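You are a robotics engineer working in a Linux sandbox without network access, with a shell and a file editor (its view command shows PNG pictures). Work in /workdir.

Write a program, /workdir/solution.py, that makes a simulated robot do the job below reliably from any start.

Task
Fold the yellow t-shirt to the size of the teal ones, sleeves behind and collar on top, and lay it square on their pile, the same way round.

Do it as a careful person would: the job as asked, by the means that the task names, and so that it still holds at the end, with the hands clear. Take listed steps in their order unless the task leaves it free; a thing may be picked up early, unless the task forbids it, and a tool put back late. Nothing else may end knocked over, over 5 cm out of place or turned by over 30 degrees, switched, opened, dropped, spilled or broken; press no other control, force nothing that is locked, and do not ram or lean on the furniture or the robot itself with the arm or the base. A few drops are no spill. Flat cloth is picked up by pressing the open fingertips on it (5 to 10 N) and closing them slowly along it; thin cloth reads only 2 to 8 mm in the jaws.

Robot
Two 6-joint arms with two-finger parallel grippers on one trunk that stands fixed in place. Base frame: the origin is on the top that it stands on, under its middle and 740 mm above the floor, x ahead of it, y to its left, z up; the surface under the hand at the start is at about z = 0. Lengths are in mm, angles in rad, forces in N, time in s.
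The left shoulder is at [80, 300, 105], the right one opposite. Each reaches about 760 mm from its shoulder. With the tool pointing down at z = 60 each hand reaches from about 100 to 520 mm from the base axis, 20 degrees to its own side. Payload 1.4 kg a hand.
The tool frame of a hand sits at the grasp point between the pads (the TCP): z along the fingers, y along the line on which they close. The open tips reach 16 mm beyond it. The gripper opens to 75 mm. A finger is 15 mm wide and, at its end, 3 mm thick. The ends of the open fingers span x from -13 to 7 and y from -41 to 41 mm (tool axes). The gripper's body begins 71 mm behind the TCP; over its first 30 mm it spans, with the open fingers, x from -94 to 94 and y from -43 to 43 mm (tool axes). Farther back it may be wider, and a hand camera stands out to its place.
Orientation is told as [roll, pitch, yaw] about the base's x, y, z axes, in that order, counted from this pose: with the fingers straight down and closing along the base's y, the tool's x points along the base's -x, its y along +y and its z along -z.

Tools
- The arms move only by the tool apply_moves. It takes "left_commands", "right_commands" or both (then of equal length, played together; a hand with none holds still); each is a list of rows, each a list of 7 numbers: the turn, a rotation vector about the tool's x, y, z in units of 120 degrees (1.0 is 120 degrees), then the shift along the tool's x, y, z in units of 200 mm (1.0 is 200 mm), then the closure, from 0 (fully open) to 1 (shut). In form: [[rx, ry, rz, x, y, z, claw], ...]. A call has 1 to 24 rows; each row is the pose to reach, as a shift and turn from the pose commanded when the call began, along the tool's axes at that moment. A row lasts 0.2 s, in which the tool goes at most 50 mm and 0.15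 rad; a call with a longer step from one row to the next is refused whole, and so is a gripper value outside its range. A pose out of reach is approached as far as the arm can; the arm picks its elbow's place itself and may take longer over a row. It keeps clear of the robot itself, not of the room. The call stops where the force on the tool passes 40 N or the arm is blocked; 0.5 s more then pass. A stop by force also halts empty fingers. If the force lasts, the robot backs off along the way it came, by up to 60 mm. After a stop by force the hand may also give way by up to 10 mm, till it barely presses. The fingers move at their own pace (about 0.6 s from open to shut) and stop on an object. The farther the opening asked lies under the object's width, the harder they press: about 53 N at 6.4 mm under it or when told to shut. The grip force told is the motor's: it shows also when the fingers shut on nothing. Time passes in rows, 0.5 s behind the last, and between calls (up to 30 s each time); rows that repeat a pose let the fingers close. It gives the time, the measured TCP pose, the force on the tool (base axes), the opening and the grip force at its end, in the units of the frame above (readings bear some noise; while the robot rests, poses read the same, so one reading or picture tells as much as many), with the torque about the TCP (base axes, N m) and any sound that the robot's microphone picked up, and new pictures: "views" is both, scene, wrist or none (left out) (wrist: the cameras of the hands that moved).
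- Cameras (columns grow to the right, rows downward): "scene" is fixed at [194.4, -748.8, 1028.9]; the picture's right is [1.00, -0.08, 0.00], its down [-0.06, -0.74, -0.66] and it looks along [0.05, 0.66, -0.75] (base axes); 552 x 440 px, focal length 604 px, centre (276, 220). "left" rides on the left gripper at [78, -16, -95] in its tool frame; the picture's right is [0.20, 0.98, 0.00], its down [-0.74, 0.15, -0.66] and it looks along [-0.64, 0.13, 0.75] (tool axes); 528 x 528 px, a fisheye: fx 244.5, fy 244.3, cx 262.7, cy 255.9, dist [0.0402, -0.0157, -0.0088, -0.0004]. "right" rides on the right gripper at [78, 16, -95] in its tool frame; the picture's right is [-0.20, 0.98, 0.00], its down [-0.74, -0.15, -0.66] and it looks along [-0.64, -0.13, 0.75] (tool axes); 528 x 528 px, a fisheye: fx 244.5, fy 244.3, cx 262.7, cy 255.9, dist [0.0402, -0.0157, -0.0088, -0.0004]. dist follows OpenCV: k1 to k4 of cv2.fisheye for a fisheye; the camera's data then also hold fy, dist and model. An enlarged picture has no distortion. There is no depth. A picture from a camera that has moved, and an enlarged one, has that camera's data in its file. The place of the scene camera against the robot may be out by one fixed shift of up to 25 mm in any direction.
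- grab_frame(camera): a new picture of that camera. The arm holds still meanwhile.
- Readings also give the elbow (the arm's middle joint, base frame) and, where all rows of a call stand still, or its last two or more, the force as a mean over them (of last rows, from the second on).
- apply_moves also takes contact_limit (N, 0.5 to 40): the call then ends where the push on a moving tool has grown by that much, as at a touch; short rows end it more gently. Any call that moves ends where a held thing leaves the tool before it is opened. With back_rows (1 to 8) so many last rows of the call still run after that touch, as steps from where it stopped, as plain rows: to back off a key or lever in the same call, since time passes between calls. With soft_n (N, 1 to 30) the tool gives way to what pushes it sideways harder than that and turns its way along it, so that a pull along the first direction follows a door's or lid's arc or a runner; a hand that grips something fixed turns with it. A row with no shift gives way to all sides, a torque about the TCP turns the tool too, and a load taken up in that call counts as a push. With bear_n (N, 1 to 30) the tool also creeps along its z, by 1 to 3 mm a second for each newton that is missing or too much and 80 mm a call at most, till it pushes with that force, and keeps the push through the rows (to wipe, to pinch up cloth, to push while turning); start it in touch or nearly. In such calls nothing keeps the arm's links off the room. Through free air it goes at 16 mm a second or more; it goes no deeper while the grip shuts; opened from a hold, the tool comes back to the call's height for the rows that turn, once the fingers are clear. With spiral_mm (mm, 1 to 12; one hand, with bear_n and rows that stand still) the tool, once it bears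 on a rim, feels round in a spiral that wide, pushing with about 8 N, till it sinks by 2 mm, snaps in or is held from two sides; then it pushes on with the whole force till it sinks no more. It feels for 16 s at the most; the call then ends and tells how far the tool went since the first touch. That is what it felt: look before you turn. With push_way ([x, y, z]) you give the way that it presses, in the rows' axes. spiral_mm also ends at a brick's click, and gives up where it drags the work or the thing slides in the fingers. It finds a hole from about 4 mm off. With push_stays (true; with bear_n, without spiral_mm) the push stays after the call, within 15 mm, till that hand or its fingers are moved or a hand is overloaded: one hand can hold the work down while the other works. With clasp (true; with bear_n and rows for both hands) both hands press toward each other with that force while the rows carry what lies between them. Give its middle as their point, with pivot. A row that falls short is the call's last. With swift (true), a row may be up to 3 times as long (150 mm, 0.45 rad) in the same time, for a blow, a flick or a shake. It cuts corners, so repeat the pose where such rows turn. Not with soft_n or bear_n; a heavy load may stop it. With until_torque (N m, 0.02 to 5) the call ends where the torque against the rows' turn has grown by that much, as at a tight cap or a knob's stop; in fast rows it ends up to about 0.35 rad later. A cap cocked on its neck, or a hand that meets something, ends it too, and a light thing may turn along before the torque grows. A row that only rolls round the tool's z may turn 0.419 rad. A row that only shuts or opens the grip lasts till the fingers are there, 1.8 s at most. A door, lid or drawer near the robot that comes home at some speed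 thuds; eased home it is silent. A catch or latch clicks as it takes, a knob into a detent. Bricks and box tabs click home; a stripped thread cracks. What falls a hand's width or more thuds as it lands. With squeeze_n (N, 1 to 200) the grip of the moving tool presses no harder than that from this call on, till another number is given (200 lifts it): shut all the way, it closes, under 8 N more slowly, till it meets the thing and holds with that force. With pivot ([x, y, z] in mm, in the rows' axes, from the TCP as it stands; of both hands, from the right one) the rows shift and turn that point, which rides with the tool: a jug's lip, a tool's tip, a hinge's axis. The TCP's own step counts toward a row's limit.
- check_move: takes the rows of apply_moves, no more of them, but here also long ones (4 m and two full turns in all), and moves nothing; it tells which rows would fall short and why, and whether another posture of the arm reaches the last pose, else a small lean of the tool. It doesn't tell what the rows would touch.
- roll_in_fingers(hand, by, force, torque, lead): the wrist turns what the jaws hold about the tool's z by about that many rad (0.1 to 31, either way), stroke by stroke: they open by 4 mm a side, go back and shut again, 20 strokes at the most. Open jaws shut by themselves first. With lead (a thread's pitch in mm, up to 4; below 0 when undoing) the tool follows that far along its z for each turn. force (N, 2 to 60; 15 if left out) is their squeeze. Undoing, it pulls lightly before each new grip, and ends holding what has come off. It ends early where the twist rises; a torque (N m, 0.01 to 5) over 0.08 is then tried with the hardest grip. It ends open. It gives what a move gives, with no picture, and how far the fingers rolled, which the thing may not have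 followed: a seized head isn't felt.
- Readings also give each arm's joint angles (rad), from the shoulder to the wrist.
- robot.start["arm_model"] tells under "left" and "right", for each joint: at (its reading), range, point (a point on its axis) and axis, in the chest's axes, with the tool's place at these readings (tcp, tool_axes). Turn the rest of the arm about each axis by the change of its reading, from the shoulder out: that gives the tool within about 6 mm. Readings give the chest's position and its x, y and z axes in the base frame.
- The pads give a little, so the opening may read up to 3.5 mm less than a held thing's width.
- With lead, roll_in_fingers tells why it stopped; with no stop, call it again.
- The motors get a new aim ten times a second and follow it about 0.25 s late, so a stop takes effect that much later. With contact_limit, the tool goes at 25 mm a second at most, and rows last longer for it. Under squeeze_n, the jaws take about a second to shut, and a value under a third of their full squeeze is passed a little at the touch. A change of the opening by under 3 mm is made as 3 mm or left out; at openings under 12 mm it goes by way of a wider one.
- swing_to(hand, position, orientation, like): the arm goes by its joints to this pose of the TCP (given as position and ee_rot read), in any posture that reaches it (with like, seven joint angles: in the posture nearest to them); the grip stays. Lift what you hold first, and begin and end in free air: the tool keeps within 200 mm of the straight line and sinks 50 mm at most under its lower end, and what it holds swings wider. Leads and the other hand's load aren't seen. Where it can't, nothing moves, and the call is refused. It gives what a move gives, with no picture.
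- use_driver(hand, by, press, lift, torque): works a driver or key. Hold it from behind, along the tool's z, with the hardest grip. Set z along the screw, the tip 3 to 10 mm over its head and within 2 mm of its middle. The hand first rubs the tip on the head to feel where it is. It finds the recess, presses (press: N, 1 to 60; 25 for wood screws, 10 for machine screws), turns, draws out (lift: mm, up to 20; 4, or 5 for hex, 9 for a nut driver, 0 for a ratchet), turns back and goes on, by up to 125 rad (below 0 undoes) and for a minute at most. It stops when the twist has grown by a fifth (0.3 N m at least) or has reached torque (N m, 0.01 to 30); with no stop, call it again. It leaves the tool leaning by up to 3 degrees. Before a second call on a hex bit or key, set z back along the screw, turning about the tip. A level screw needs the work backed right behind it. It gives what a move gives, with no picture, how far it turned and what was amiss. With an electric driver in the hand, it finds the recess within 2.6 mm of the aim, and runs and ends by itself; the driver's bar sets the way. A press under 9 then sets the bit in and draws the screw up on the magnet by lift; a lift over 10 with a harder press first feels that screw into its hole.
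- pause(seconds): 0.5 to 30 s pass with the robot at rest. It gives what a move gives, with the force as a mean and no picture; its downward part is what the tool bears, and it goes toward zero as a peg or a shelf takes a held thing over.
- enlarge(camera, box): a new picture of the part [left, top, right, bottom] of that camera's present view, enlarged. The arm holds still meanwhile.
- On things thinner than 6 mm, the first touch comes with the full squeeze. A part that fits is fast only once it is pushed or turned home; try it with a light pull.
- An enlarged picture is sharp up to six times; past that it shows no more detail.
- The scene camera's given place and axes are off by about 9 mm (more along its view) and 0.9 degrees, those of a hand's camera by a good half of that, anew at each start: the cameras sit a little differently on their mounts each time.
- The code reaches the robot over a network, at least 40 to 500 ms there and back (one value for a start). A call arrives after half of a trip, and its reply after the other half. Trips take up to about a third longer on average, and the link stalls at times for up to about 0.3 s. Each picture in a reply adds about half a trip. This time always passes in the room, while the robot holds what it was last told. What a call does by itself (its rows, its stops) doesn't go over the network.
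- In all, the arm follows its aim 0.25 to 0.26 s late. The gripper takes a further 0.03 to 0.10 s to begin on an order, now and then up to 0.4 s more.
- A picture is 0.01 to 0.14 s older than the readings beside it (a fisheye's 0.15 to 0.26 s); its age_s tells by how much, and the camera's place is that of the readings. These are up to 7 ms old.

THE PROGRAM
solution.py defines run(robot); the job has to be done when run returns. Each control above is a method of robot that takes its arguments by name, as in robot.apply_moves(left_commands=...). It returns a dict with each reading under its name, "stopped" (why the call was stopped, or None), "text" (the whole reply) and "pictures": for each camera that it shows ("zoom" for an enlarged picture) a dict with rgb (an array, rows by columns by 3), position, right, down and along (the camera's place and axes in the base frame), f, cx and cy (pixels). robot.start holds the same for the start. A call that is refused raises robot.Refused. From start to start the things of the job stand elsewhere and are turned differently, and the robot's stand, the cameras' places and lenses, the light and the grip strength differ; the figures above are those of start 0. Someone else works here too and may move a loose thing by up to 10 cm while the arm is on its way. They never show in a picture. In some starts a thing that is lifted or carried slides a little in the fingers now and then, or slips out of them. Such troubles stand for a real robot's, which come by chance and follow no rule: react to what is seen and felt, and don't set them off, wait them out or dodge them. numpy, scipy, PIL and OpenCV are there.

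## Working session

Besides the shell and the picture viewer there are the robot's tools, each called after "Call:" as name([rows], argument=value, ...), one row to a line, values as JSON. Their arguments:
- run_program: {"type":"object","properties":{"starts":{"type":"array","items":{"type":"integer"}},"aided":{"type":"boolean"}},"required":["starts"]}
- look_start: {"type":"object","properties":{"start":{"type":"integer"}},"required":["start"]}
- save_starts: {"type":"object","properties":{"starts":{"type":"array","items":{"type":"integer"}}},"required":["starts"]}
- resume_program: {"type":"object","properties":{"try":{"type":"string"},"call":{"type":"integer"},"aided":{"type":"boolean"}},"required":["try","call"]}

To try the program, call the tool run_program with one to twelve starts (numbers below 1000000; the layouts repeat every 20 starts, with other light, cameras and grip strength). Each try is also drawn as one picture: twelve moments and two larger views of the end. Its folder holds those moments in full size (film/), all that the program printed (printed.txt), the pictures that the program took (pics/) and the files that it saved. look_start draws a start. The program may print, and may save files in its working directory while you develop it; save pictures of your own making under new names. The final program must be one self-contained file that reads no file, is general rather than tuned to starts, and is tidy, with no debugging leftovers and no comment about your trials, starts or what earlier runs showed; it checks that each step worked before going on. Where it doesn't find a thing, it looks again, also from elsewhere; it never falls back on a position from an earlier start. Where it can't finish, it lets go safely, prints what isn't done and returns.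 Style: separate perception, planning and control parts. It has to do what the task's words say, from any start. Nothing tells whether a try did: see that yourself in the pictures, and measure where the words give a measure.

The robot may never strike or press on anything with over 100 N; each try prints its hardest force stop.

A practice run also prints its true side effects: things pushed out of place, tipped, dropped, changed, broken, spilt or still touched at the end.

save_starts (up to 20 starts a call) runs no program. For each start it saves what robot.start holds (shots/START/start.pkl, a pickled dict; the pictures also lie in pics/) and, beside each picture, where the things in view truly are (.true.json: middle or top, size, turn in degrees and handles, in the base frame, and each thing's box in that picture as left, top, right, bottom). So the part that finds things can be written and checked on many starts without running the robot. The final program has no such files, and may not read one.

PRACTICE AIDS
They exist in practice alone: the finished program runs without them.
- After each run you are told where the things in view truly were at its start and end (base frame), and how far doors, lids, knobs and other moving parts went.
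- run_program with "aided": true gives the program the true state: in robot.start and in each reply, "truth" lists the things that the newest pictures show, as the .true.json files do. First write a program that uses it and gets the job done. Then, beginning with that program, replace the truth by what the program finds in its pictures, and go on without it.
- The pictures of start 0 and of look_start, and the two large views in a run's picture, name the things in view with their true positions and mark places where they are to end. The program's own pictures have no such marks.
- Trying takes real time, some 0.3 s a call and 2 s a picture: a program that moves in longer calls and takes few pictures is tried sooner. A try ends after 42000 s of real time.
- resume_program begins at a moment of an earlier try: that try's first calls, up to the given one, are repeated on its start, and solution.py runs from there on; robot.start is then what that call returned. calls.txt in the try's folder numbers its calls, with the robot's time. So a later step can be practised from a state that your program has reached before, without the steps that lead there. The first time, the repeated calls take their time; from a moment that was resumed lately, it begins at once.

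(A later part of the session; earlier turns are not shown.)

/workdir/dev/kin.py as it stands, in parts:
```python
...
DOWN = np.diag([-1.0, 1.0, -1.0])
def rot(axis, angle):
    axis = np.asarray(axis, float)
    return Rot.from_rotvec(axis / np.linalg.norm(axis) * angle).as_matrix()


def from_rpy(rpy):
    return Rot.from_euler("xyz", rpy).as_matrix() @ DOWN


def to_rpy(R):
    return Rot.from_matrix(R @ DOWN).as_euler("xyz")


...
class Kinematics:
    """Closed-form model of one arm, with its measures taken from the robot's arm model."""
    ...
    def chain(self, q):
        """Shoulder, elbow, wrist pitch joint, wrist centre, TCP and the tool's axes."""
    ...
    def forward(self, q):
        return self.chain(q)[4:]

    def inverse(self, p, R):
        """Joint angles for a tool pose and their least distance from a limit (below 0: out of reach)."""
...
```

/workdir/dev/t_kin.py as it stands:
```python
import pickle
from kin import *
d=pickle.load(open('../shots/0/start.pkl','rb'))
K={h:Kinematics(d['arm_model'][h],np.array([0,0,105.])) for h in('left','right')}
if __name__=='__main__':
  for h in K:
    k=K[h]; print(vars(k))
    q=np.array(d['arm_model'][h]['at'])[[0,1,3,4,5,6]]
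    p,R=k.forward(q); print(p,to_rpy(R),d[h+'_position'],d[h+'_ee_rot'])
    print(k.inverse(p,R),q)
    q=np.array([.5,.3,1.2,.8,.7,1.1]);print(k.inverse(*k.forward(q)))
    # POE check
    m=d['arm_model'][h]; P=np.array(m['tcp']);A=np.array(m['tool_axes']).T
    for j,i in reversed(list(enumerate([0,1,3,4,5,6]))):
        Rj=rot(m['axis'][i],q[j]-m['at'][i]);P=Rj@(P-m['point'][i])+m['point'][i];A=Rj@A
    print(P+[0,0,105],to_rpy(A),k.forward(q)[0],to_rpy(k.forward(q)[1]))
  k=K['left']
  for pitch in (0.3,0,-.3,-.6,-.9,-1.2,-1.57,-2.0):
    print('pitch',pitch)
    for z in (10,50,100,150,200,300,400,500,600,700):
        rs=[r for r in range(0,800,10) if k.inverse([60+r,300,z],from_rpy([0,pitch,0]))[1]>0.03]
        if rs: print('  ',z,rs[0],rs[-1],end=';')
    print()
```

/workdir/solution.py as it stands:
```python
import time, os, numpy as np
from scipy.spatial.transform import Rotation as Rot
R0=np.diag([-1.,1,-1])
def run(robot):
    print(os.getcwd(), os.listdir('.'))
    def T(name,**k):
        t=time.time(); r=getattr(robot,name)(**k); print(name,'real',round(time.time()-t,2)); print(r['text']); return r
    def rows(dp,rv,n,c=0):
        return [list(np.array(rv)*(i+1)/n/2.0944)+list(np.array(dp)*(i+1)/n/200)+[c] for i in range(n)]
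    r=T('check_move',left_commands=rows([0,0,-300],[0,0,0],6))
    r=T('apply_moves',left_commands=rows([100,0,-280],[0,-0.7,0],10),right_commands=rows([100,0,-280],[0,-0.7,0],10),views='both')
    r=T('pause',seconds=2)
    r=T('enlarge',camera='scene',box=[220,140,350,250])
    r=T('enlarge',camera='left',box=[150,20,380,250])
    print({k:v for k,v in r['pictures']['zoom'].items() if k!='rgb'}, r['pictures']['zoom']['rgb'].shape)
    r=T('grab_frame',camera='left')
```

```bash
cd /workdir/dev; cat > t_look.py <<'EOF'
from t_kin import *
from scipy.optimize import differential_evolution
import cv2
def mount(h):
    c=d['pictures'][h]; R=from_rpy(d[h+'_ee_rot']);p=np.array(d[h+'_position'])
    return R.T@(c['position']-p), R.T@np.array([c['right'],c['down'],c['along']]).T
def proj(X,C,Rc):
    v=(X-C)@Rc; r=np.hypot(v[:,0],v[:,1]); th=np.arctan2(r,v[:,2]); td=th*(1+.0402*th**2-.0157*th**4-.0088*th**6)
    return np.c_[262.7+244.5*td*v[:,0]/r,255.9+244.5*td*v[:,1]/r],th
if __name__=='__main__':
 for h,area in (('left',[110,480,-60,560]),('left',[20,480,-320,560]),('right',[110,480,-330,250]),('right',[110,480,-60,500])):
  k=K[h];t,M=mount(h);print(t,M.round(3))
  X=np.array([[x,y,0] for x in np.linspace(area[0],area[1],5) for y in np.linspace(area[2],area[3],6)])
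  def cost(q,show=False):
    p,R=k.forward(q);C=p+R@t;Rc=R@M
    uv,th=proj(X,C,Rc)
    c=np.maximum(0,th-0.98).sum()*10+np.maximum(0,uv[:,1]-200).sum()/20
    D=X-C;dist=np.linalg.norm(D,axis=1); 
    c+=np.mean((dist/(-D[:,2]))**2)+np.mean(dist)/1000+max(0,250-p[2])/50 if C[2]>50 else 100
    if show: print(q.round(2),'tcp',p.round(),to_rpy(R).round(2),'cam',C.round(),Rc[:,2].round(2),'down',Rc[:,1].round(2),th.max(),uv[:,1].max(),c)
    return c
  for seed in range(3):
    r=differential_evolution(cost,[(a+.08,b-.08) for a,b in k.limits],seed=seed,maxiter=120,popsize=12,tol=1e-4)
    cost(r.x,True)
EOF
time python3 t_look.py
```

```text
[ 77.0463373  -16.06903254 -95.52061611] [[ 0.204 -0.738 -0.643]
 [ 0.979  0.153  0.135]
 [-0.001 -0.657  0.754]]
[-2.5   0.39  2.27  1.46  1.23  0.19] tcp [ 39. 394.  68.] [-0.05  1.02  2.85] cam [  3. 417. 184.] [ 0.27 -0.18 -0.95] down [-0.95  0.09 -0.29] 1.0257874747791147 216.94464183178783 11.770155664314487
[ 0.16 -1.09  2.11  1.46  1.57 -0.12] tcp [137. 294. 189.] [ 0.1  -0.65 -0.31] cam [ 17. 306. 217.] [ 0.98 -0.1  -0.19] down [0.2  0.03 0.98] 1.2532814371203533 204.0080431997548 13.549262295998517
[ 0.15 -1.09  2.12  1.46  1.57 -0.13] tcp [137. 295. 188.] [ 0.1  -0.65 -0.32] cam [ 17. 307. 215.] [ 0.98 -0.1  -0.2 ] down [0.2  0.02 0.98] 1.250536582342828 203.60436423807312 13.543089445340792
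[ 77.0463373  -16.06903254 -95.52061611] [[ 0.204 -0.738 -0.643]
 [ 0.979  0.153  0.135]
 [-0.001 -0.657  0.754]]
[ 0.57 -1.04  2.06  1.46  1.59  0.09] tcp [130. 254. 202.] [-0.05 -0.67 -0.45] cam [ 17. 297. 230.] [ 0.92 -0.34 -0.2 ] down [0.24 0.09 0.97] 1.690654435539082 214.35653460293963 34.89141622661513
[ 0.56 -1.04  2.06  1.46  1.58  0.08] tcp [130. 254. 203.] [-0.06 -0.67 -0.45] cam [ 17. 297. 231.] [ 0.92 -0.34 -0.2 ] down [0.24 0.09 0.97] 1.6901413917461796 214.34715918590382 34.89211421141373
[ 0.56 -1.05  2.06  1.46  1.58  0.08] tcp [129. 255. 201.] [-0.05 -0.67 -0.46] cam [ 16. 298. 229.] [ 0.92 -0.35 -0.2 ] down [0.24 0.09 0.97] 1.6930880344667003 214.39530081450934 34.89449606290249
[ 77.52016328  16.11475354 -94.85646527] [[-0.202 -0.739 -0.643]
 [ 0.979 -0.153 -0.132]
 [-0.001 -0.657  0.754]]
[ 0.72 -0.84  1.9   1.46  1.63  0.21] tcp [ 146. -225.  232.] [ 0.09 -0.61  0.46] cam [  37. -271.  265.] [ 0.89  0.38 -0.25] down [ 0.3  -0.08  0.95] 1.167065490099502 200.00000504051962 6.338216613981336
[ 0.73 -0.84  1.9   1.46  1.63  0.22] tcp [ 146. -225.  232.] [ 0.09 -0.61  0.46] cam [  36. -271.  265.] [ 0.89  0.38 -0.25] down [ 0.3  -0.09  0.95] 1.166978943683341 200.17064167157557 6.342080872236612
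[ 0.71 -0.82  1.89  1.46  1.62  0.2 ] tcp [ 148. -223.  233.] [ 0.1  -0.61  0.46] cam [  39. -270.  268.] [ 0.89  0.38 -0.26] down [ 0.31 -0.09  0.95] 1.1721490525856766 200.23894703660562 6.343106607068691
[ 77.52016328  16.11475354 -94.85646527] [[-0.202 -0.739 -0.643]
 [ 0.979 -0.153 -0.132]
 [-0.001 -0.657  0.754]]
[ 1.21 -0.46  1.42  1.45  1.73  0.89] tcp [ 128. -102.  330.] [ 0.54 -0.54  0.1 ] cam [  20. -148.  368.] [ 0.89  0.37 -0.28] down [ 0.43 -0.43  0.79] 0.9800000034204787 199.9999964458452 3.5771314030532846
[ 1.27 -0.45  1.42  1.45  1.78  0.94] tcp [125. -96. 330.] [ 0.53 -0.54  0.1 ] cam [  16. -141.  366.] [ 0.89  0.36 -0.28] down [ 0.42 -0.43  0.8 ] 0.9801897500570818 200.09386442903434 3.574004975069627
[ 1.29 -0.41  1.41  1.46  1.81  0.93] tcp [127. -87. 323.] [ 0.48 -0.55  0.13] cam [  18. -132.  361.] [ 0.89  0.36 -0.29] down [ 0.42 -0.39  0.82] 0.9806784300060586 199.99999999510786 3.5722073750875465
real	0m14.625s
user	0m16.162s
sys	0m0.113s
```

```bash
cd /workdir/dev; cat > ctl0.py <<'EOF'
import time
HANDS = ("left", "right")
T0 = time.time()

def ori(yaw=0.0, lean=0.0, toward=0.0):
    """Tool turned by yaw about the vertical, then leaning so that the fingers point toward an azimuth."""
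    return rot([-math.sin(toward), math.cos(toward), 0], -lean) @ rot([0, 0, 1], yaw) @ DOWN

class Arms:
    def __init__(self, robot, cmd=None, claw=None):
        self.robot = robot
        self.last = robot.start
        self.kin = {h: Kinematics(MODEL[h], np.array([0, 0, 105.0])) for h in HANDS}
        self.cmd = cmd or {h: self.pose(h) for h in HANDS}
        self.claw = claw or {h: 0.0 for h in HANDS}
        self.truth = robot.start.get("truth")
    def pose(self, h):
        return np.array(self.last[h + "_position"]), from_rpy(self.last[h + "_ee_rot"])
    def call(self, name, **k):
        t = time.time()
        r = getattr(self.robot, name)(**k)
        if "left_position" in r:
            self.last = r
        if r.get("truth"): self.truth = r["truth"]
        extra = [l for l in r["text"].split("\n") if not l.startswith(("left_", "right_", "chest", "time", "left joints", "right joints","truth"))]
        s = f"[{name} t={r.get('time')} real {time.time()-t:.1f}] "
        if "left_position" in r:
            for h in HANDS:
                if name!="apply_moves" or h+"_commands" in k:
                    s += f"{h[0]} {r[h+'_position']} {r[h+'_ee_rot']} F{r[h+'_contact_force']} w{r[h+'_gripper_width']} g{r[h+'_grip_force']} "
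        print(s, r.get("stopped") or "", " | ".join(extra)[:300])
        return r
    def swing(self, h, p, R):
        self.call("swing_to", hand=h, position=[float(v) for v in p], orientation=[float(v) for v in to_rpy(R)])
        self.cmd[h] = (np.array(p, float), R)
    def play(self, paths, views=None, **opt):
        n = max(len(v) for v in paths.values())
        paths = {h: v + [v[-1]] * (n - len(v)) for h, v in paths.items()}
        for i in range(0, n, 24):
            k = dict(opt)
            for h, v in paths.items():
                p0, R0 = self.cmd[h]
                k[h + "_commands"] = [[float(x) for x in np.r_[Rot.from_matrix(R0.T @ R).as_rotvec() / (2 * math.pi / 3), R0.T @ (p - p0) / 200, c]] for p, R, c in v[i:i + 24]]
            if views and i + 24 >= n: k["views"] = views
            r = self.call("apply_moves", **k)
            for h, v in paths.items():
                p, R, c = v[i:i + 24][-1]
                self.cmd[h] = (np.array(p, float), R); self.claw[h] = c
            if r["stopped"] or "bear_n" in opt or "out of reach" in r["text"]:
                for h in paths: self.cmd[h] = self.pose(h)
                if r["stopped"]: break
        return r
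    def line(self, a, b, n, c):
        rv = Rot.from_matrix(a[1].T @ b[1]).as_rotvec()
        return [(a[0] + (np.array(b[0]) - a[0]) * s, a[1] @ Rot.from_rotvec(rv * s).as_matrix(), c) for s in np.arange(1, n + 1) / n]
    def go(self, *ways, step=45.0, turn=0.14, claw=None, hold=0, **opt):
        """ways: dicts hand -> (p, R), passed in turn along straight lines."""
        hands = {h for w in ways for h in w}
        at = {h: self.cmd[h] for h in hands}; paths = {h: [] for h in hands}
        claw = claw or {}
        for w in ways:
            w = {h: (np.array(w[h][0], float), w[h][1]) if h in w else at[h] for h in hands}
            n = max(1, *[math.ceil(max(np.linalg.norm(w[h][0] - at[h][0]) / step, Rot.from_matrix(at[h][1].T @ w[h][1]).magnitude() / turn)) for h in hands])
            for h in hands: paths[h] += self.line(at[h], w[h], n, claw.get(h, self.claw[h]))
            at = w
        for h in hands:
            paths[h] += [paths[h][-1]] * hold
            m = min(self.kin[h].inverse(p, R)[1] for p, R, c in paths[h])
            if m < 0: print("  !! unreachable", h, round(m, 3))
        return self.play(paths, **opt)
    def grip(self, claws, n=4, **opt):
        return self.play({h: [(*self.cmd[h], self.claw[h] + (c - self.claw[h]) * (i + 1) / n) for i in range(n)] for h, c in claws.items()}, **opt)
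    def az(self, h, p):
        b = self.kin[h].base
        return math.atan2(p[1] - b[1], p[0] - b[0])
    def best(self, h, p, yaw=None, want=0.1):
        """The least leaning orientation that reaches p."""
        az = self.az(h, p)
        for lean in np.arange(0, 2.3, 0.03):
            R = ori(az if yaw is None else yaw, lean, az)
            if self.kin[h].inverse(p, R)[1] > want: return (np.array(p, float), R)
        print("  !! no pose", h, p)
        return (np.array(p, float), ori(az if yaw is None else yaw, 1.4, az))
    def shirt(self):
        t = self.truth
        t = t["things"] if isinstance(t, dict) else t
        for th in t or []:
            if th["name"].startswith("yellow"):
                print("   shirt", {k: th[k] for k in ("centre", "own_corners", "neck", "lies_open", "top_z")})
                return th
EOF
cat > build.py <<'EOF'
import sys,pickle
d=pickle.load(open('/workdir/shots/0/start.pkl','rb'))
s=open('/workdir/dev/kin.py').read()+'\nMODEL='+repr(d['arm_model'])+'\n'+''.join(open('/workdir/dev/'+f).read()+'\n' for f in sys.argv[1:])
open('/workdir/solution.py','w').write(s)
compile(s,'s','exec')
EOF
cat > e1.py <<'EOF'
def run(robot):
    A=Arms(robot); print(robot.start.get('truth'))
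    L,R='left','right'
    A.swing(L,*A.best(L,[380,290,130]))
    A.swing(R,*A.best(R,[380,-250,150]))
    pl=np.array([345,250,0.]); pr=np.array([192,152,0.])
    gl=A.best(L,pl+[0,0,20],yaw=0.6); gr=A.best(R,pr+[0,0,20],yaw=0.6)
    A.go({L:(pl+[15,15,110],gl[1]),R:A.best(R,[260,0,170],yaw=0.6)},{R:A.best(R,pr+[-10,-10,100],yaw=0.6)},views='both',claw={L:0.3,R:0.3})
    A.go({L:(pl+[0,0,40],gl[1]),R:(pr+[0,0,40],gr[1])},hold=1,views='wrist')
    for h in (L,R):
        A.play({h:[(*A.cmd[h],0.3)]*8},bear_n=7)
        A.grip({h:1.0},n=6,bear_n=7,views='wrist')
    A.go({L:A.best(L,[380,270,150],yaw=0.6),R:A.best(R,[220,100,150],yaw=0.6)},step=30,views='scene'); A.shirt()
    A.go({L:A.best(L,[420,280,450],yaw=0),R:A.best(R,[380,-60,450],yaw=0)},step=30,hold=4,views='both'); A.shirt()
EOF
python3 build.py ctl0.py e1.py
```

```text
(no output)
```

Call:
run_program(starts=[8], aided=true)

```text
start 8: the program ran to its end; ended at 29 s after 10 calls; force stops 0; side effects: cook tee is still touched; picture: runs/004_start8/film.png
truly, at the start (base frame, mm): yellow t-shirt middle [279.0, 207.0, 32.0], its own corners (two of the hem, then the upper outer ends) [[275.0, 286.0, 1.0], [283.0, 214.0, 1.0], [181.0, 158.0, 1.0], [356.0, 262.0, 1.0]], the middle of its top edge [257.0, 123.0, 5.0], 20% lying open; folded teal t-shirt middle [313.0, -188.0, 40.0], turned 86.0 degrees; folded teal t-shirt middle [303.0, -187.0, 19.0], turned 84.0 degrees; white board middle [308.0, -192.0, 5.0], turned 85.0 degrees
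truly, at the end (base frame, mm): yellow t-shirt middle [412.0, 144.0, 349.0], its own corners (two of the hem, then the upper outer ends) [[449.0, 273.0, 171.0], [384.0, -8.0, 203.0], [373.0, -31.0, 434.0], [437.0, 276.0, 442.0]], the middle of its top edge [417.0, 126.0, 308.0], 16% lying open; folded teal t-shirt middle [313.0, -188.0, 40.0], turned 86.0 degrees
0, 158.0, 1.0], [356.0, 262.0, 1.0]], 'lies_open': 0.2, 'neck': [257.0, 123.0, 5.0]}, {'name': 'folded teal t-shirt', 'centre': [313.0, -188.0, 40.0], 'size': [189.0, 229.0, 21.0], 'yaw': 86.0, 'tilt': 0, 'foot_top_z': [30.0, 51.0]}, {'name': 'folded teal t-shirt', 'centre': [303.0, -187.0, 19.0], 'size': [189.0, 229.0, 21.0], 'yaw': 84.0, 'tilt': 0, 'foot_top_z': [7.0, 31.0]}, {'name': 'white board', 'centre': [308.0, -192.0, 5.0], 'size': [220.0, 260.0, 9.0], 'yaw': 85.0, 'tilt': 0, 'foot_top_z': [0.0, 9.0]}]
[swing_to t=1.0 real 3.1] l [380.0, 290.6, 129.3] [-0.005, 0.005, -0.024] F[4.7, 0.4, 1.4] w75.0 g0.0 r [398.4, -296.1, 125.1] [0.009, 0.033, 0.0] F[-0.4, -0.5, -0.4] w75.0 g0.0   
[swing_to t=2.1 real 3.9] l [379.8, 290.7, 129.3] [-0.005, 0.007, -0.024] F[2.9, 1.0, 2.3] w75.0 g0.0 r [381.2, -249.1, 149.1] [0.005, -0.059, 0.154] F[-4.8, -0.7, -4.2] w75.0 g0.0   
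[apply_moves t=5.1 real 15.3] l [359.6, 265.3, 108.9] [0.004, 0.003, 0.597] F[2.8, 0.7, 0.8] w53.0 g0.1 r [181.3, 142.4, 101.4] [0.092, -0.115, 0.593] F[-5.0, -14.1, -5.5] w53.0 g0.1   
[apply_moves t=6.8 real 17.2] l [345.2, 250.1, 42.1] [-0.002, -0.002, 0.597] F[1.9, -0.8, 0.3] w53.0 g0.1 r [191.2, 150.9, 42.1] [0.039, -0.047, 0.597] F[-4.6, -15.6, -3.7] w53.0 g0.2   
[apply_moves t=9.9 real 88.4] l [345.3, 249.4, 20.4] [-0.005, -0.004, 0.599] F[1.7, 1.2, 4.4] w52.3 g0.8   
[apply_moves t=12.3 real 78.2] l [344.2, 249.7, 19.8] [-0.005, -0.004, 0.602] F[-0.8, 1.0, 8.7] w5.6 g57.6   
[apply_moves t=14.8 real 79.5] r [192.1, 153.6, 25.0] [0.045, -0.056, 0.595] F[0.7, 3.5, 3.7] w53.0 g0.0   
[apply_moves t=22.5 real 212.2] r [192.2, 156.2, 21.8] [0.068, -0.064, 0.597] F[2.0, 1.7, 11.2] w3.0 g39.1   
[apply_moves t=24.4 real 74.6] l [380.4, 268.0, 137.1] [-0.033, -0.045, 0.604] F[-1.4, -0.3, -2.4] w5.6 g56.4 r [219.6, 103.0, 118.4] [0.082, -0.145, 0.595] F[0.3, 2.5, -1.7] w3.0 g38.9   
   shirt {'centre': [295.0, 205.0, 60.0], 'own_corners': [[281.0, 288.0, 2.0], [273.0, 207.0, 1.0], [205.0, 118.0, 104.0], [395.0, 276.0, 126.0]], 'neck': [345.0, 149.0, 9.0], 'lies_open': 0.22, 'top_z': 143.0}
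[apply_moves t=28.7 real 221.8] l [422.0, 277.4, 432.4] [-0.147, -1.14, 0.103] F[-0.2, -1.7, -2.9] w5.3 g57.4 r [379.1, -45.5, 423.7] [0.928, -0.854, -0.421] F[-1.1, -0.1, -2.5] w3.0 g38.9   
   shirt {'centre': [412.0, 143.0, 349.0], 'own_corners': [[451.0, 273.0, 171.0], [385.0, -6.0, 203.0], [373.0, -31.0, 434.0], [437.0, 276.0, 442.0]], 'neck': [417.0, 126.0, 308.0], 'lies_open': 0.15, 'top_z': 461.0}
```

```bash
cd /workdir; ls runs runs/004_start8/pics; cat runs/004_start8/calls.txt; ls -la --time-style=full-iso runs/004_start8
```

```text
runs:
002_start1
003_start0
004_start8

runs/004_start8/pics:
000_left.json
000_left.png
000_right.json
000_right.png
000_scene.json
000_scene.png
003_left.json
003_left.png
003_right.json
003_right.png
003_scene.json
003_scene.png
004_left.json
004_left.png
004_right.json
004_right.png
006_left.json
006_left.png
009_right.json
009_right.png
011_scene.json
011_scene.png
012_left.json
012_left.png
012_right.json
012_right.png
012_scene.json
012_scene.png
1 1.0 s swing_to
2 2.1 s swing_to
3 5.1 s apply_moves
4 6.8 s apply_moves
5 9.9 s apply_moves
6 12.3 s apply_moves
7 14.8 s apply_moves
8 22.5 s apply_moves
9 24.4 s apply_moves
10 28.7 s apply_moves
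total 964
drwxr-xr-x 4 agent agent   4096 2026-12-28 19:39:30.460858298 +0000 .
drwxr-xr-x 5 agent agent   4096 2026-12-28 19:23:45.820823772 +0000 ..
-rw-r--r-- 1 agent agent    200 1970-01-01 00:00:00.000000000 +0000 calls.txt
drwxr-xr-x 2 agent agent   4096 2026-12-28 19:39:30.448858297 +0000 film
-rw-r--r-- 1 agent agent 946661 1970-01-01 00:00:00.000000000 +0000 film.png
drwxr-xr-x 2 agent agent   4096 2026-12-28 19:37:01.090091879 +0000 pics
-rw-r--r-- 1 agent agent   2736 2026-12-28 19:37:01.120852840 +0000 printed.txt
-rw-r--r-- 1 agent agent  10902 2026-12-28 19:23:45.829940210 +0000 solution.py
```

View /workdir/runs/004_start8/film.png

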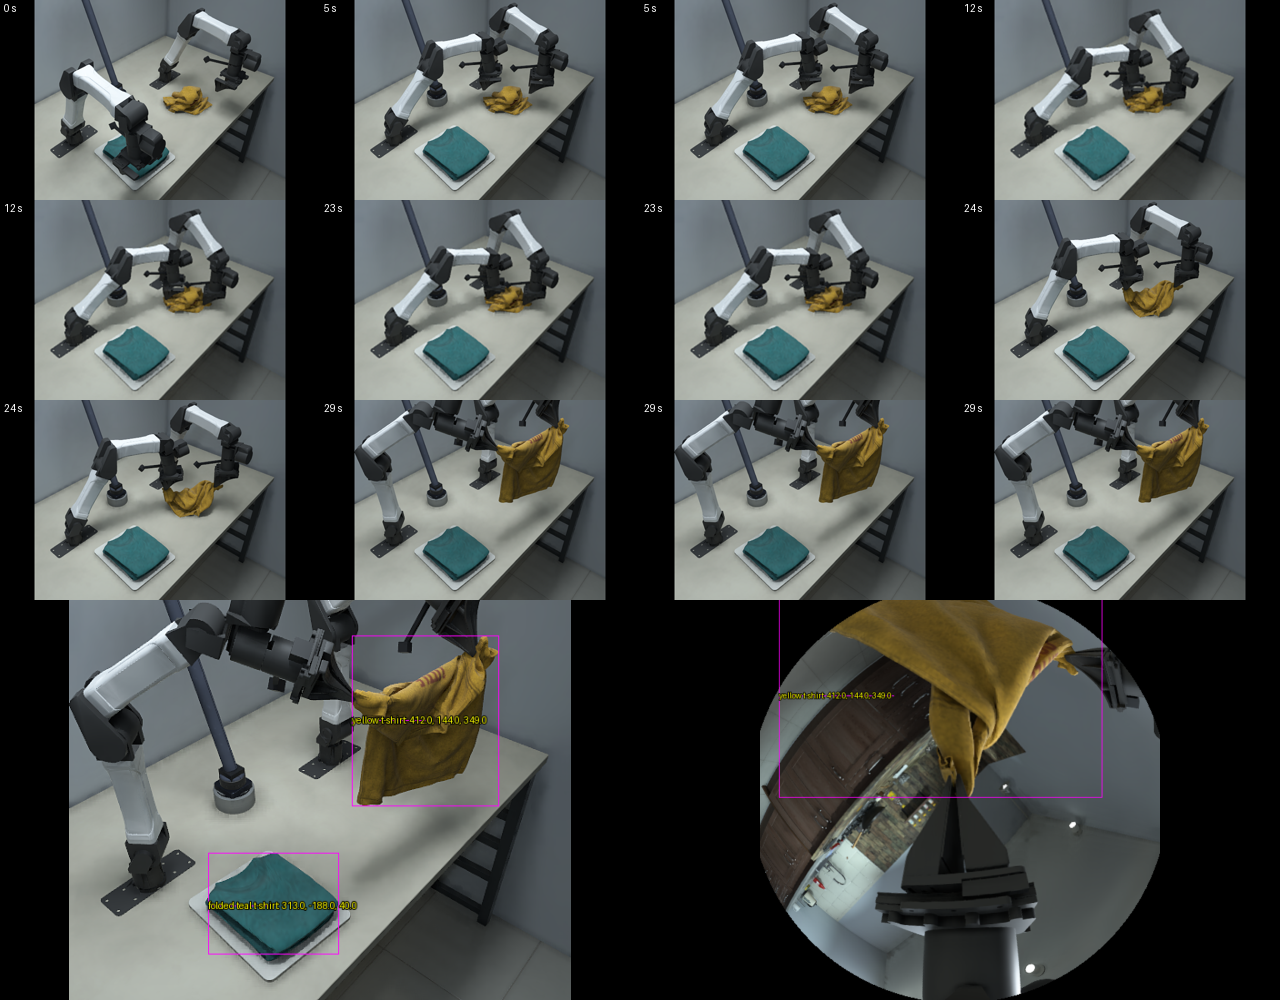

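```bash
cd /workdir; cat > dev/mont.py <<'EOF'
import sys
from PIL import Image, ImageDraw
out=sys.argv[1]; cols=int(sys.argv[2]); sc=float(sys.argv[3]); fs=sys.argv[4:]
ims=[Image.open(f).convert('RGB') for f in fs]
ims=[i.resize((int(i.width*sc),int(i.height*sc)),Image.LANCZOS) for i in ims]
w=max(i.width for i in ims);h=max(i.height for i in ims)
M=Image.new('RGB',(w*cols,h*((len(ims)+cols-1)//cols)))
for k,i in enumerate(ims):
    ImageDraw.Draw(i).text((3,3),'/'.join(fs[k].split('/')[-3::2]),fill=(255,0,255))
    M.paste(i,((k%cols)*w,(k//cols)*h))
M.save(out)
EOF
cd runs/004_start8/pics; python3 ../../../dev/mont.py /workdir/pics/a.png 3 1 003_left.png 004_left.png 006_left.png 003_right.png 004_right.png 009_right.png 012_scene.png 012_left.png 012_right.png
```

```text
(no output)
```

View /workdir/pics/a.png

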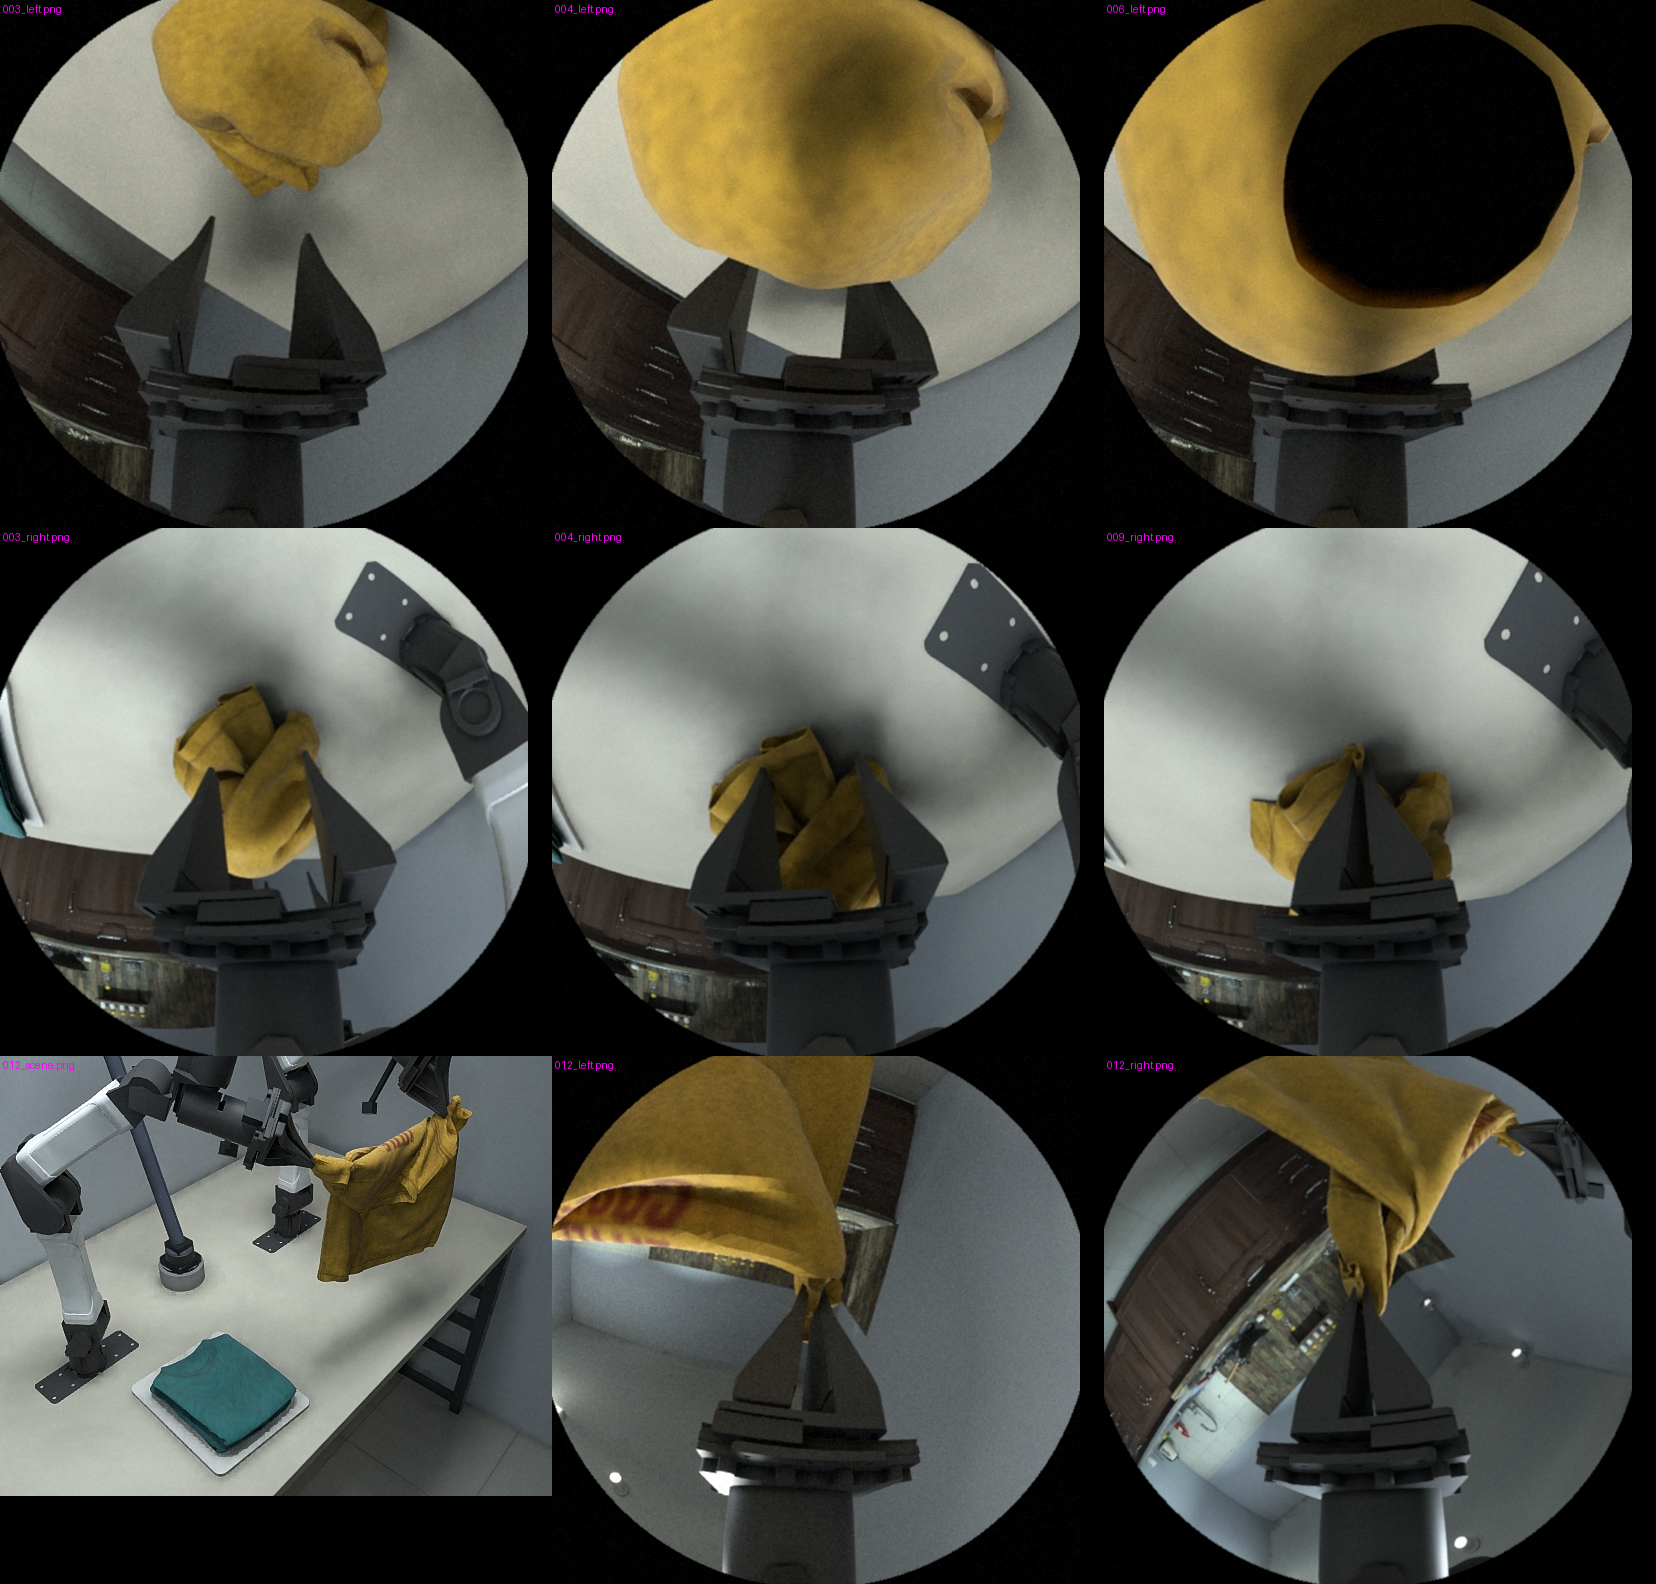

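```bash
cd /workdir/dev; cat > t_look2.py <<'EOF'
from t_look import *
occ=np.zeros((528,528),np.uint8)
cv2.fillPoly(occ,[np.array([(255,212),(180,315),(140,370),(150,440),(175,440),(175,528),(335,528),(335,440),(370,420),(375,370),(335,315)])],1)
for h,area in (('left',[110,470,-50,450]),('left',[150,450,0,350]),('right',[110,470,-50,450]),('right',[170,470,-330,-40]),('left',[170,470,-330,-40])):
  k=K[h];t,M=mount(h);print(h,area)
  X=np.array([[x,y,0] for x in np.linspace(area[0],area[1],7) for y in np.linspace(area[2],area[3],8)])
  dt=cv2.distanceTransform(occ,cv2.DIST_L2,3)
  def cost(q,show=False):
    p,R=k.forward(q);C=p+R@t;Rc=R@M
    if C[2]<150 or p[2]<120: return 1000-C[2]-p[2]
    uv,th=proj(X,C,Rc); ij=np.clip(uv.astype(int),0,527)
    c1=np.maximum(0,th-1.02).mean()*60+dt[ij[:,1],ij[:,0]].mean()/2
    D=X-C;dist=np.linalg.norm(D,axis=1)
    c=c1+np.mean((dist/(-D[:,2]))**2)
    if show: print('  ',q.round(2).tolist(),'tcp',p.round(),to_rpy(R).round(2),'cam',C.round(),Rc[:,2].round(2),'down',Rc[:,1].round(2),th.max().round(2),round(c1,2),round(c,2))
    return c
  for seed in range(3):
    b=[(a+.08,b-.08) for a,b in k.limits]; b[0]=(-1.4,1.6)
    r=differential_evolution(cost,b,seed=seed,maxiter=150,popsize=15,tol=1e-3,polish=False)
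    cost(r.x,True)
EOF
time python3 t_look2.py
```

```text
left [110, 470, -50, 450]
   [0.45, -0.38, 1.09, 1.46, 1.32, 1.5] tcp [222. 127. 446.] [-0.99  0.09  0.87] cam [122. 119. 519.] [ 0.81  0.09 -0.58] down [0.   0.99 0.17] 1.04 0.03 1.31
   [0.46, -0.37, 1.07, 1.45, 1.33, 1.52] tcp [224. 126. 450.] [-1.    0.09  0.88] cam [124. 117. 522.] [ 0.81  0.1  -0.58] down [-0.01  0.99  0.16] 1.05 0.03 1.31
   [0.55, -0.38, 1.07, 1.46, 1.4, 1.55] tcp [214. 121. 451.] [-1.    0.08  0.87] cam [113. 113. 522.] [ 0.82  0.09 -0.57] down [0.   0.99 0.17] 1.03 0.02 1.31
left [150, 450, 0, 350]
   [-0.05, -0.07, 0.68, 1.45, 1.18, 1.98] tcp [354. 216. 518.] [-1.03  0.54  1.49] cam [278. 188. 612.] [ 0.6   0.24 -0.76] down [-0.58  0.79 -0.2 ] 1.02 0.0 1.06
   [1.07, -0.15, 1.04, 1.46, 2.17, -1.98] tcp [306. 115. 446.] [ 0.71  0.7  -2.52] cam [278. 186. 543.] [ 0.2  -0.59 -0.78] down [-0.96 -0.3  -0.02] 1.02 0.0 1.08
   [-0.04, -0.04, 0.67, 1.46, 1.19, 1.98] tcp [363. 214. 513.] [-1.01  0.54  1.49] cam [288. 186. 608.] [ 0.59  0.24 -0.77] down [-0.58  0.79 -0.19] 1.02 0.0 1.06
right [110, 470, -50, 450]
   [0.9, 0.41, 0.24, 1.4, 1.5, 1.95] tcp [294.  78. 485.] [ 1.06  0.37 -0.79] cam [206.  61. 570.] [ 0.72  0.11 -0.68] down [ 0.07 -0.99 -0.09] 1.02 0.0 1.21
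   [0.91, 0.38, 0.28, 1.38, 1.52, 1.96] tcp [291.  79. 487.] [ 1.06  0.37 -0.79] cam [202.  63. 571.] [ 0.73  0.11 -0.68] down [ 0.07 -0.99 -0.09] 1.02 0.0 1.21
   [-0.97, -0.14, 0.26, -1.06, 0.12, -1.63] tcp [103. -80. 696.] [ 1.65  0.57 -0.83] cam [ -8. -99. 745.] [ 0.9   0.14 -0.4 ] down [-0.13 -0.81 -0.57] 1.02 0.0 1.4
right [170, 470, -330, -40]
   [-0.05, 0.08, 0.51, 1.45, 1.17, 1.98] tcp [ 388. -213.  524.] [ 1.06  0.54 -1.45] cam [ 310. -187.  616.] [ 0.62 -0.23 -0.75] down [-0.56 -0.8  -0.22] 1.02 0.0 1.05
   [-0.09, 0.03, 0.58, 1.42, 1.13, 1.98] tcp [ 382. -220.  527.] [ 1.07  0.56 -1.45] cam [ 302. -194.  618.] [ 0.63 -0.22 -0.74] down [-0.56 -0.79 -0.24] 1.02 0.0 1.05
   [-0.07, 0.08, 0.5, 1.45, 1.14, 1.97] tcp [ 387. -217.  527.] [ 1.07  0.55 -1.45] cam [ 308. -192.  619.] [ 0.63 -0.22 -0.75] down [-0.55 -0.8  -0.23] 1.02 0.0 1.05
left [170, 470, -330, -40]
   [0.88, 0.71, 0.17, 1.2, 1.44, 1.98] tcp [ 368. -167.  405.] [-1.    0.41  0.79] cam [ 286. -149.  496.] [ 0.67 -0.12 -0.73] down [ 0.08  0.99 -0.09] 1.02 0.0 1.09
   [0.86, 0.66, 0.26, 1.16, 1.41, 1.98] tcp [ 372. -161.  411.] [-1.01  0.43  0.78] cam [ 290. -140.  502.] [ 0.66 -0.14 -0.74] down [ 0.09  0.99 -0.11] 1.02 0.0 1.09
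   [0.86, 0.67, 0.26, 1.16, 1.42, 1.98] tcp [ 371. -162.  410.] [-1.01  0.43  0.79] cam [ 289. -142.  500.] [ 0.66 -0.14 -0.74] down [ 0.09  0.99 -0.11] 1.02 0.0 1.09
real	0m24.661s
user	0m23.805s
sys	0m0.234s
```

```bash
cd /workdir/dev; cat >> ctl0.py <<'EOF'
    def goq(self, *ways, step=45.0, turn=0.14, claw=None, hold=0, **opt):
        """ways: dicts hand -> joint angles or pose, passed in turn along joint-space lines."""
        hands = {h for w in ways for h in w}
        at = {h: self.kin[h].inverse(*self.cmd[h])[0] for h in hands}; paths = {h: [] for h in hands}
        claw = claw or {}
        for w in ways:
            w = {h: (self.kin[h].inverse(*w[h])[0] if len(w[h]) == 2 else np.array(w[h], float)) if h in w else at[h] for h in hands}
            s = np.linspace(0, 1, 41); cost = np.zeros(40)
            for h in hands:
                P = [self.kin[h].forward(at[h] + (w[h] - at[h]) * u) for u in s]
                cost = np.maximum(cost, [max(np.linalg.norm(a[0] - b[0]) / step, Rot.from_matrix(a[1].T @ b[1]).magnitude() / turn) for a, b in zip(P, P[1:])])
            cum = np.r_[0, np.cumsum(cost + 1e-6)]; n = max(1, math.ceil(cum[-1]))
            for u in np.interp(np.arange(1, n + 1) / n * cum[-1], cum, s):
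                for h in hands: paths[h].append((*self.kin[h].forward(at[h] + (w[h] - at[h]) * u), claw.get(h, self.claw[h])))
            at = w
        for h in hands: paths[h] += [paths[h][-1]] * hold
        return self.play(paths, **opt)
EOF
cat > e2.py <<'EOF'
def run(robot):
    import pickle
    print('begin',time.time())
    A=Arms(robot); L,R='left','right'; shots=[]
    def keep(r):
        shots.append({k:v for k,v in r.items() if k not in('arm_model',)})
    keep(robot.start)
    A.swing(L,*A.best(L,[390,300,200]))
    A.swing(R,*A.best(R,[390,-300,200]))
    L1=[0.45,-0.38,1.09,1.44,1.32,1.5]; L2=[-0.05,-0.07,0.68,1.44,1.18,1.97]; L3=[0.88,0.71,0.17,1.2,1.44,1.97]
    R1=[0.9,0.41,0.24,1.4,1.5,1.95]; R2=[-0.05,0.08,0.51,1.44,1.17,1.97]
    PARK=[-0.6,-0.3,1.3,1.4,1.57,0]
    F=dict(step=110,turn=0.35,swift=True,hold=3)
    keep(A.goq({L:L2,R:R2},claw={L:1,R:1},views='both',**F))
    keep(A.call('enlarge',camera='left',box=[130,10,400,240]))
    keep(A.goq({L:L1,R:PARK},views='both',**F))
    keep(A.goq({L:L3},views='wrist',**F))
    keep(A.goq({L:PARK},{R:R1},views='both',**F))
    keep(A.goq({R:A.best(R,[300,-50,220])},{R:A.best(R,[170,20,60],yaw=0.2),L:A.best(L,[170,480,60],yaw=-0.5)},claw={L:0,R:0},views='both',**F))
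    keep(A.goq({R:A.best(R,[170,0,60],yaw=1.6),L:A.best(L,[200,480,60],yaw=1.2)},views='both',**F))
    keep(A.goq({R:A.best(R,[300,-100,200]),L:A.best(L,[330,440,200])},{R:A.best(R,[330,-280,100],yaw=1.5),L:A.best(L,[400,40,170],yaw=-1.5)},{L:A.best(L,[400,20,70],yaw=-1.5)},views='both',**F))
    keep(A.goq({R:A.best(R,[250,-330,110],yaw=-1.0),L:A.best(L,[330,-100,110],yaw=-1.0)},views='both',**F))
    keep(A.goq({L:L2,R:R2},claw={L:1,R:1},views='both',**F))
    pickle.dump(shots,open('shots.pkl','wb'))
    print('end',time.time())
EOF
python3 build.py ctl0.py e2.py
cat > fake.py <<'EOF'
# dry run: checks row limits, reach and the paths' clearance without the simulator
import sys,pickle,os,math,numpy as np
sys.path.insert(0,'/workdir'); import importlib
S=importlib.import_module('solution')
from scipy.spatial.transform import Rotation as Rot
class Fake:
    class Refused(Exception): pass
    def __init__(s,n):
        s.start=pickle.load(open(f'/workdir/shots/{n}/start.pkl','rb')); import json
        s.start['truth']=json.load(open(f'/workdir/shots/{n}/pics/000_scene.true.json'))['things']
        s.r=dict(s.start); s.t=0
        s.P={h:(np.array(s.r[h+'_position']),S.from_rpy(s.r[h+'_ee_rot'])) for h in('left','right')}
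        s.K={h:S.Kinematics(s.start['arm_model'][h],np.array([0,0,105.])) for h in s.P}
    def rep(s):
        for h,(p,R) in s.P.items(): s.r[h+'_position']=p.round(1).tolist(); s.r[h+'_ee_rot']=S.to_rpy(R).round(3).tolist()
        s.r['time']=round(s.t,1); s.r['text']=''; return dict(s.r)
    def swing_to(s,hand,position,orientation,**k):
        s.P[hand]=(np.array(position),S.from_rpy(orientation)); s.t+=1; return s.rep()
    def apply_moves(s,left_commands=None,right_commands=None,swift=False,**k):
        C={'left':left_commands,'right':right_commands}; n=len(left_commands or right_commands); P0=dict(s.P); assert n<=24
        dm=1e9; zm=1e9
        for i in range(n):
            for h,c in C.items():
                if not c: continue
                r=np.array(c[i]); p=P0[h][0]+P0[h][1]@r[3:6]*200; R=P0[h][1]@Rot.from_rotvec(r[:3]*2*math.pi/3).as_matrix()
                f=3 if swift else 1
                assert np.linalg.norm(p-s.P[h][0])<=50*f and Rot.from_matrix(R.T@s.P[h][1]).magnitude()<=.15*f,(h,i)
                s.P[h]=(p,R); zm=min(zm,p[2])
                if s.K[h].inverse(p,R)[1]<0: print('   UNREACH',h,i,p.round())
            pts={}
            for h in C:
                ch=s.K[h].chain(s.K[h].inverse(*s.P[h])[0]); p,R=s.P[h]
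                pts[h]=np.vstack([np.linspace(a,b,6) for a,b in zip(ch[:3],ch[1:4])]+[np.linspace(ch[3],p-R[:,2]*70,4),[p+R@[78,0,-95]]])
            dm=min(dm,np.linalg.norm(pts['left'][:,None]-pts['right'][None],axis=2).min())
        print(f'   rows {n} arm-arm {dm:.0f} zmin {zm:.0f}')
        s.t+=0.2*n+0.8; return s.rep()
    def __getattr__(s,n): return lambda **k: s.rep()
n=int(sys.argv[1]) if len(sys.argv)>1 else 0
os.makedirs(f'/tmp/fake_start{n}',exist_ok=True); os.chdir(f'/tmp/fake_start{n}')
S.run(Fake(n))
EOF
python3 fake.py | cut -c1-230
```

```text
begin 1798487601.7282777
[swing_to t=1 real 0.0] l [390.0, 300.0, 200.0] [0.0, -0.24, 0.0] F[-0.3, -0.3, -0.7] w75.2 g0.1 r [398.4, -296.3, 119.3] [0.007, 0.028, -0.002] F[0.1, -0.8, -0.7] w75.2 g0.0   
[swing_to t=2 real 0.0] l [390.0, 300.0, 200.0] [0.0, -0.24, 0.0] F[-0.3, -0.3, -0.7] w75.2 g0.1 r [390.0, -300.0, 200.0] [0.0, -0.24, 0.0] F[0.1, -0.8, -0.7] w75.2 g0.0   
   rows 9 arm-arm 345 zmin 239
[apply_moves t=4.6 real 0.0] l [353.6, 213.8, 520.8] [-1.054, 0.531, 1.467] F[-0.3, -0.3, -0.7] w75.2 g0.1 r [389.2, -214.1, 526.9] [1.077, 0.533, -1.446] F[0.1, -0.8, -0.7] w75.2 g0.0   
[enlarge t=4.6 real 0.0] l [353.6, 213.8, 520.8] [-1.054, 0.531, 1.467] F[-0.3, -0.3, -0.7] w75.2 g0.1 r [389.2, -214.1, 526.9] [1.077, 0.533, -1.446] F[0.1, -0.8, -0.7] w75.2 g0.0   
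   rows 9 arm-arm 359 zmin 333
[apply_moves t=7.2 real 0.0] l [223.6, 127.9, 449.8] [-1.01, 0.076, 0.872] F[-0.3, -0.3, -0.7] w75.2 g0.1 r [262.7, -438.5, 333.1] [0.001, -0.742, -0.6] F[0.1, -0.8, -0.7] w75.2 g0.0   
   UNREACH left 2 [357. -88. 445.]
   UNREACH left 3 [ 366. -167.  409.]
   UNREACH left 4 [ 366. -167.  409.]
   UNREACH left 5 [ 366. -167.  409.]
   UNREACH left 6 [ 366. -167.  409.]
   rows 7 arm-arm 247 zmin 409
[apply_moves t=9.4 real 0.0] l [365.9, -167.1, 408.6] [-1.016, 0.409, 0.783] F[-0.3, -0.3, -0.7] w75.2 g0.1   
   UNREACH left 0 [420. -81. 407.]
   UNREACH right 11 [354.   0. 465.]
   UNREACH right 12 [295.  80. 484.]
   UNREACH right 13 [295.  80. 484.]
   UNREACH right 14 [295.  80. 484.]
   UNREACH right 15 [295.  80. 484.]
   rows 16 arm-arm 295 zmin 333
[apply_moves t=13.4 real 0.0] l [262.7, 438.5, 333.2] [-0.001, -0.742, 0.6] F[-0.3, -0.3, -0.7] w75.2 g0.1 r [294.5, 80.1, 483.7] [1.056, 0.367, -0.791] F[0.1, -0.8, -0.7] w75.2 g0.0   
   UNREACH right 0 [299.  77. 434.]
   rows 13 arm-arm 282 zmin 60
[apply_moves t=16.8 real 0.0] l [170.0, 480.0, 60.0] [0.0, 0.0, -0.5] F[-0.3, -0.3, -0.7] w75.2 g0.1 r [170.0, 20.0, 60.0] [0.0, 0.0, 0.2] F[0.1, -0.8, -0.7] w75.2 g0.0   
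   rows 8 arm-arm 291 zmin 60
[apply_moves t=19.2 real 0.0] l [200.0, 480.0, 60.0] [0.0, 0.0, 1.2] F[-0.3, -0.3, -0.7] w75.2 g0.1 r [170.0, 0.0, 60.0] [0.0, -0.0, 1.6] F[0.1, -0.8, -0.7] w75.2 g0.0   
   rows 13 arm-arm 226 zmin 70
[apply_moves t=22.6 real 0.0] l [400.0, 20.0, 70.0] [0.022, -0.021, -1.5] F[-0.3, -0.3, -0.7] w75.2 g0.1 r [330.0, -280.0, 100.0] [-0.0, -0.0, 1.5] F[0.1, -0.8, -0.7] w75.2 g0.0   
   rows 11 arm-arm 210 zmin 74
[apply_moves t=25.6 real 0.0] l [330.0, -100.0, 110.0] [0.007, -0.3, -1.001] F[-0.3, -0.3, -0.7] w75.2 g0.1 r [250.0, -330.0, 110.0] [0.0, 0.0, -1.0] F[0.1, -0.8, -0.7] w75.2 g0.0   
   rows 11 arm-arm 226 zmin 148
[apply_moves t=28.6 real 0.0] l [353.6, 213.8, 520.8] [-1.054, 0.531, 1.467] F[-0.3, -0.3, -0.7] w75.2 g0.1 r [389.2, -214.1, 526.9] [1.077, 0.533, -1.446] F[0.1, -0.8, -0.7] w75.2 g0.0   
end 1798487601.88998
```

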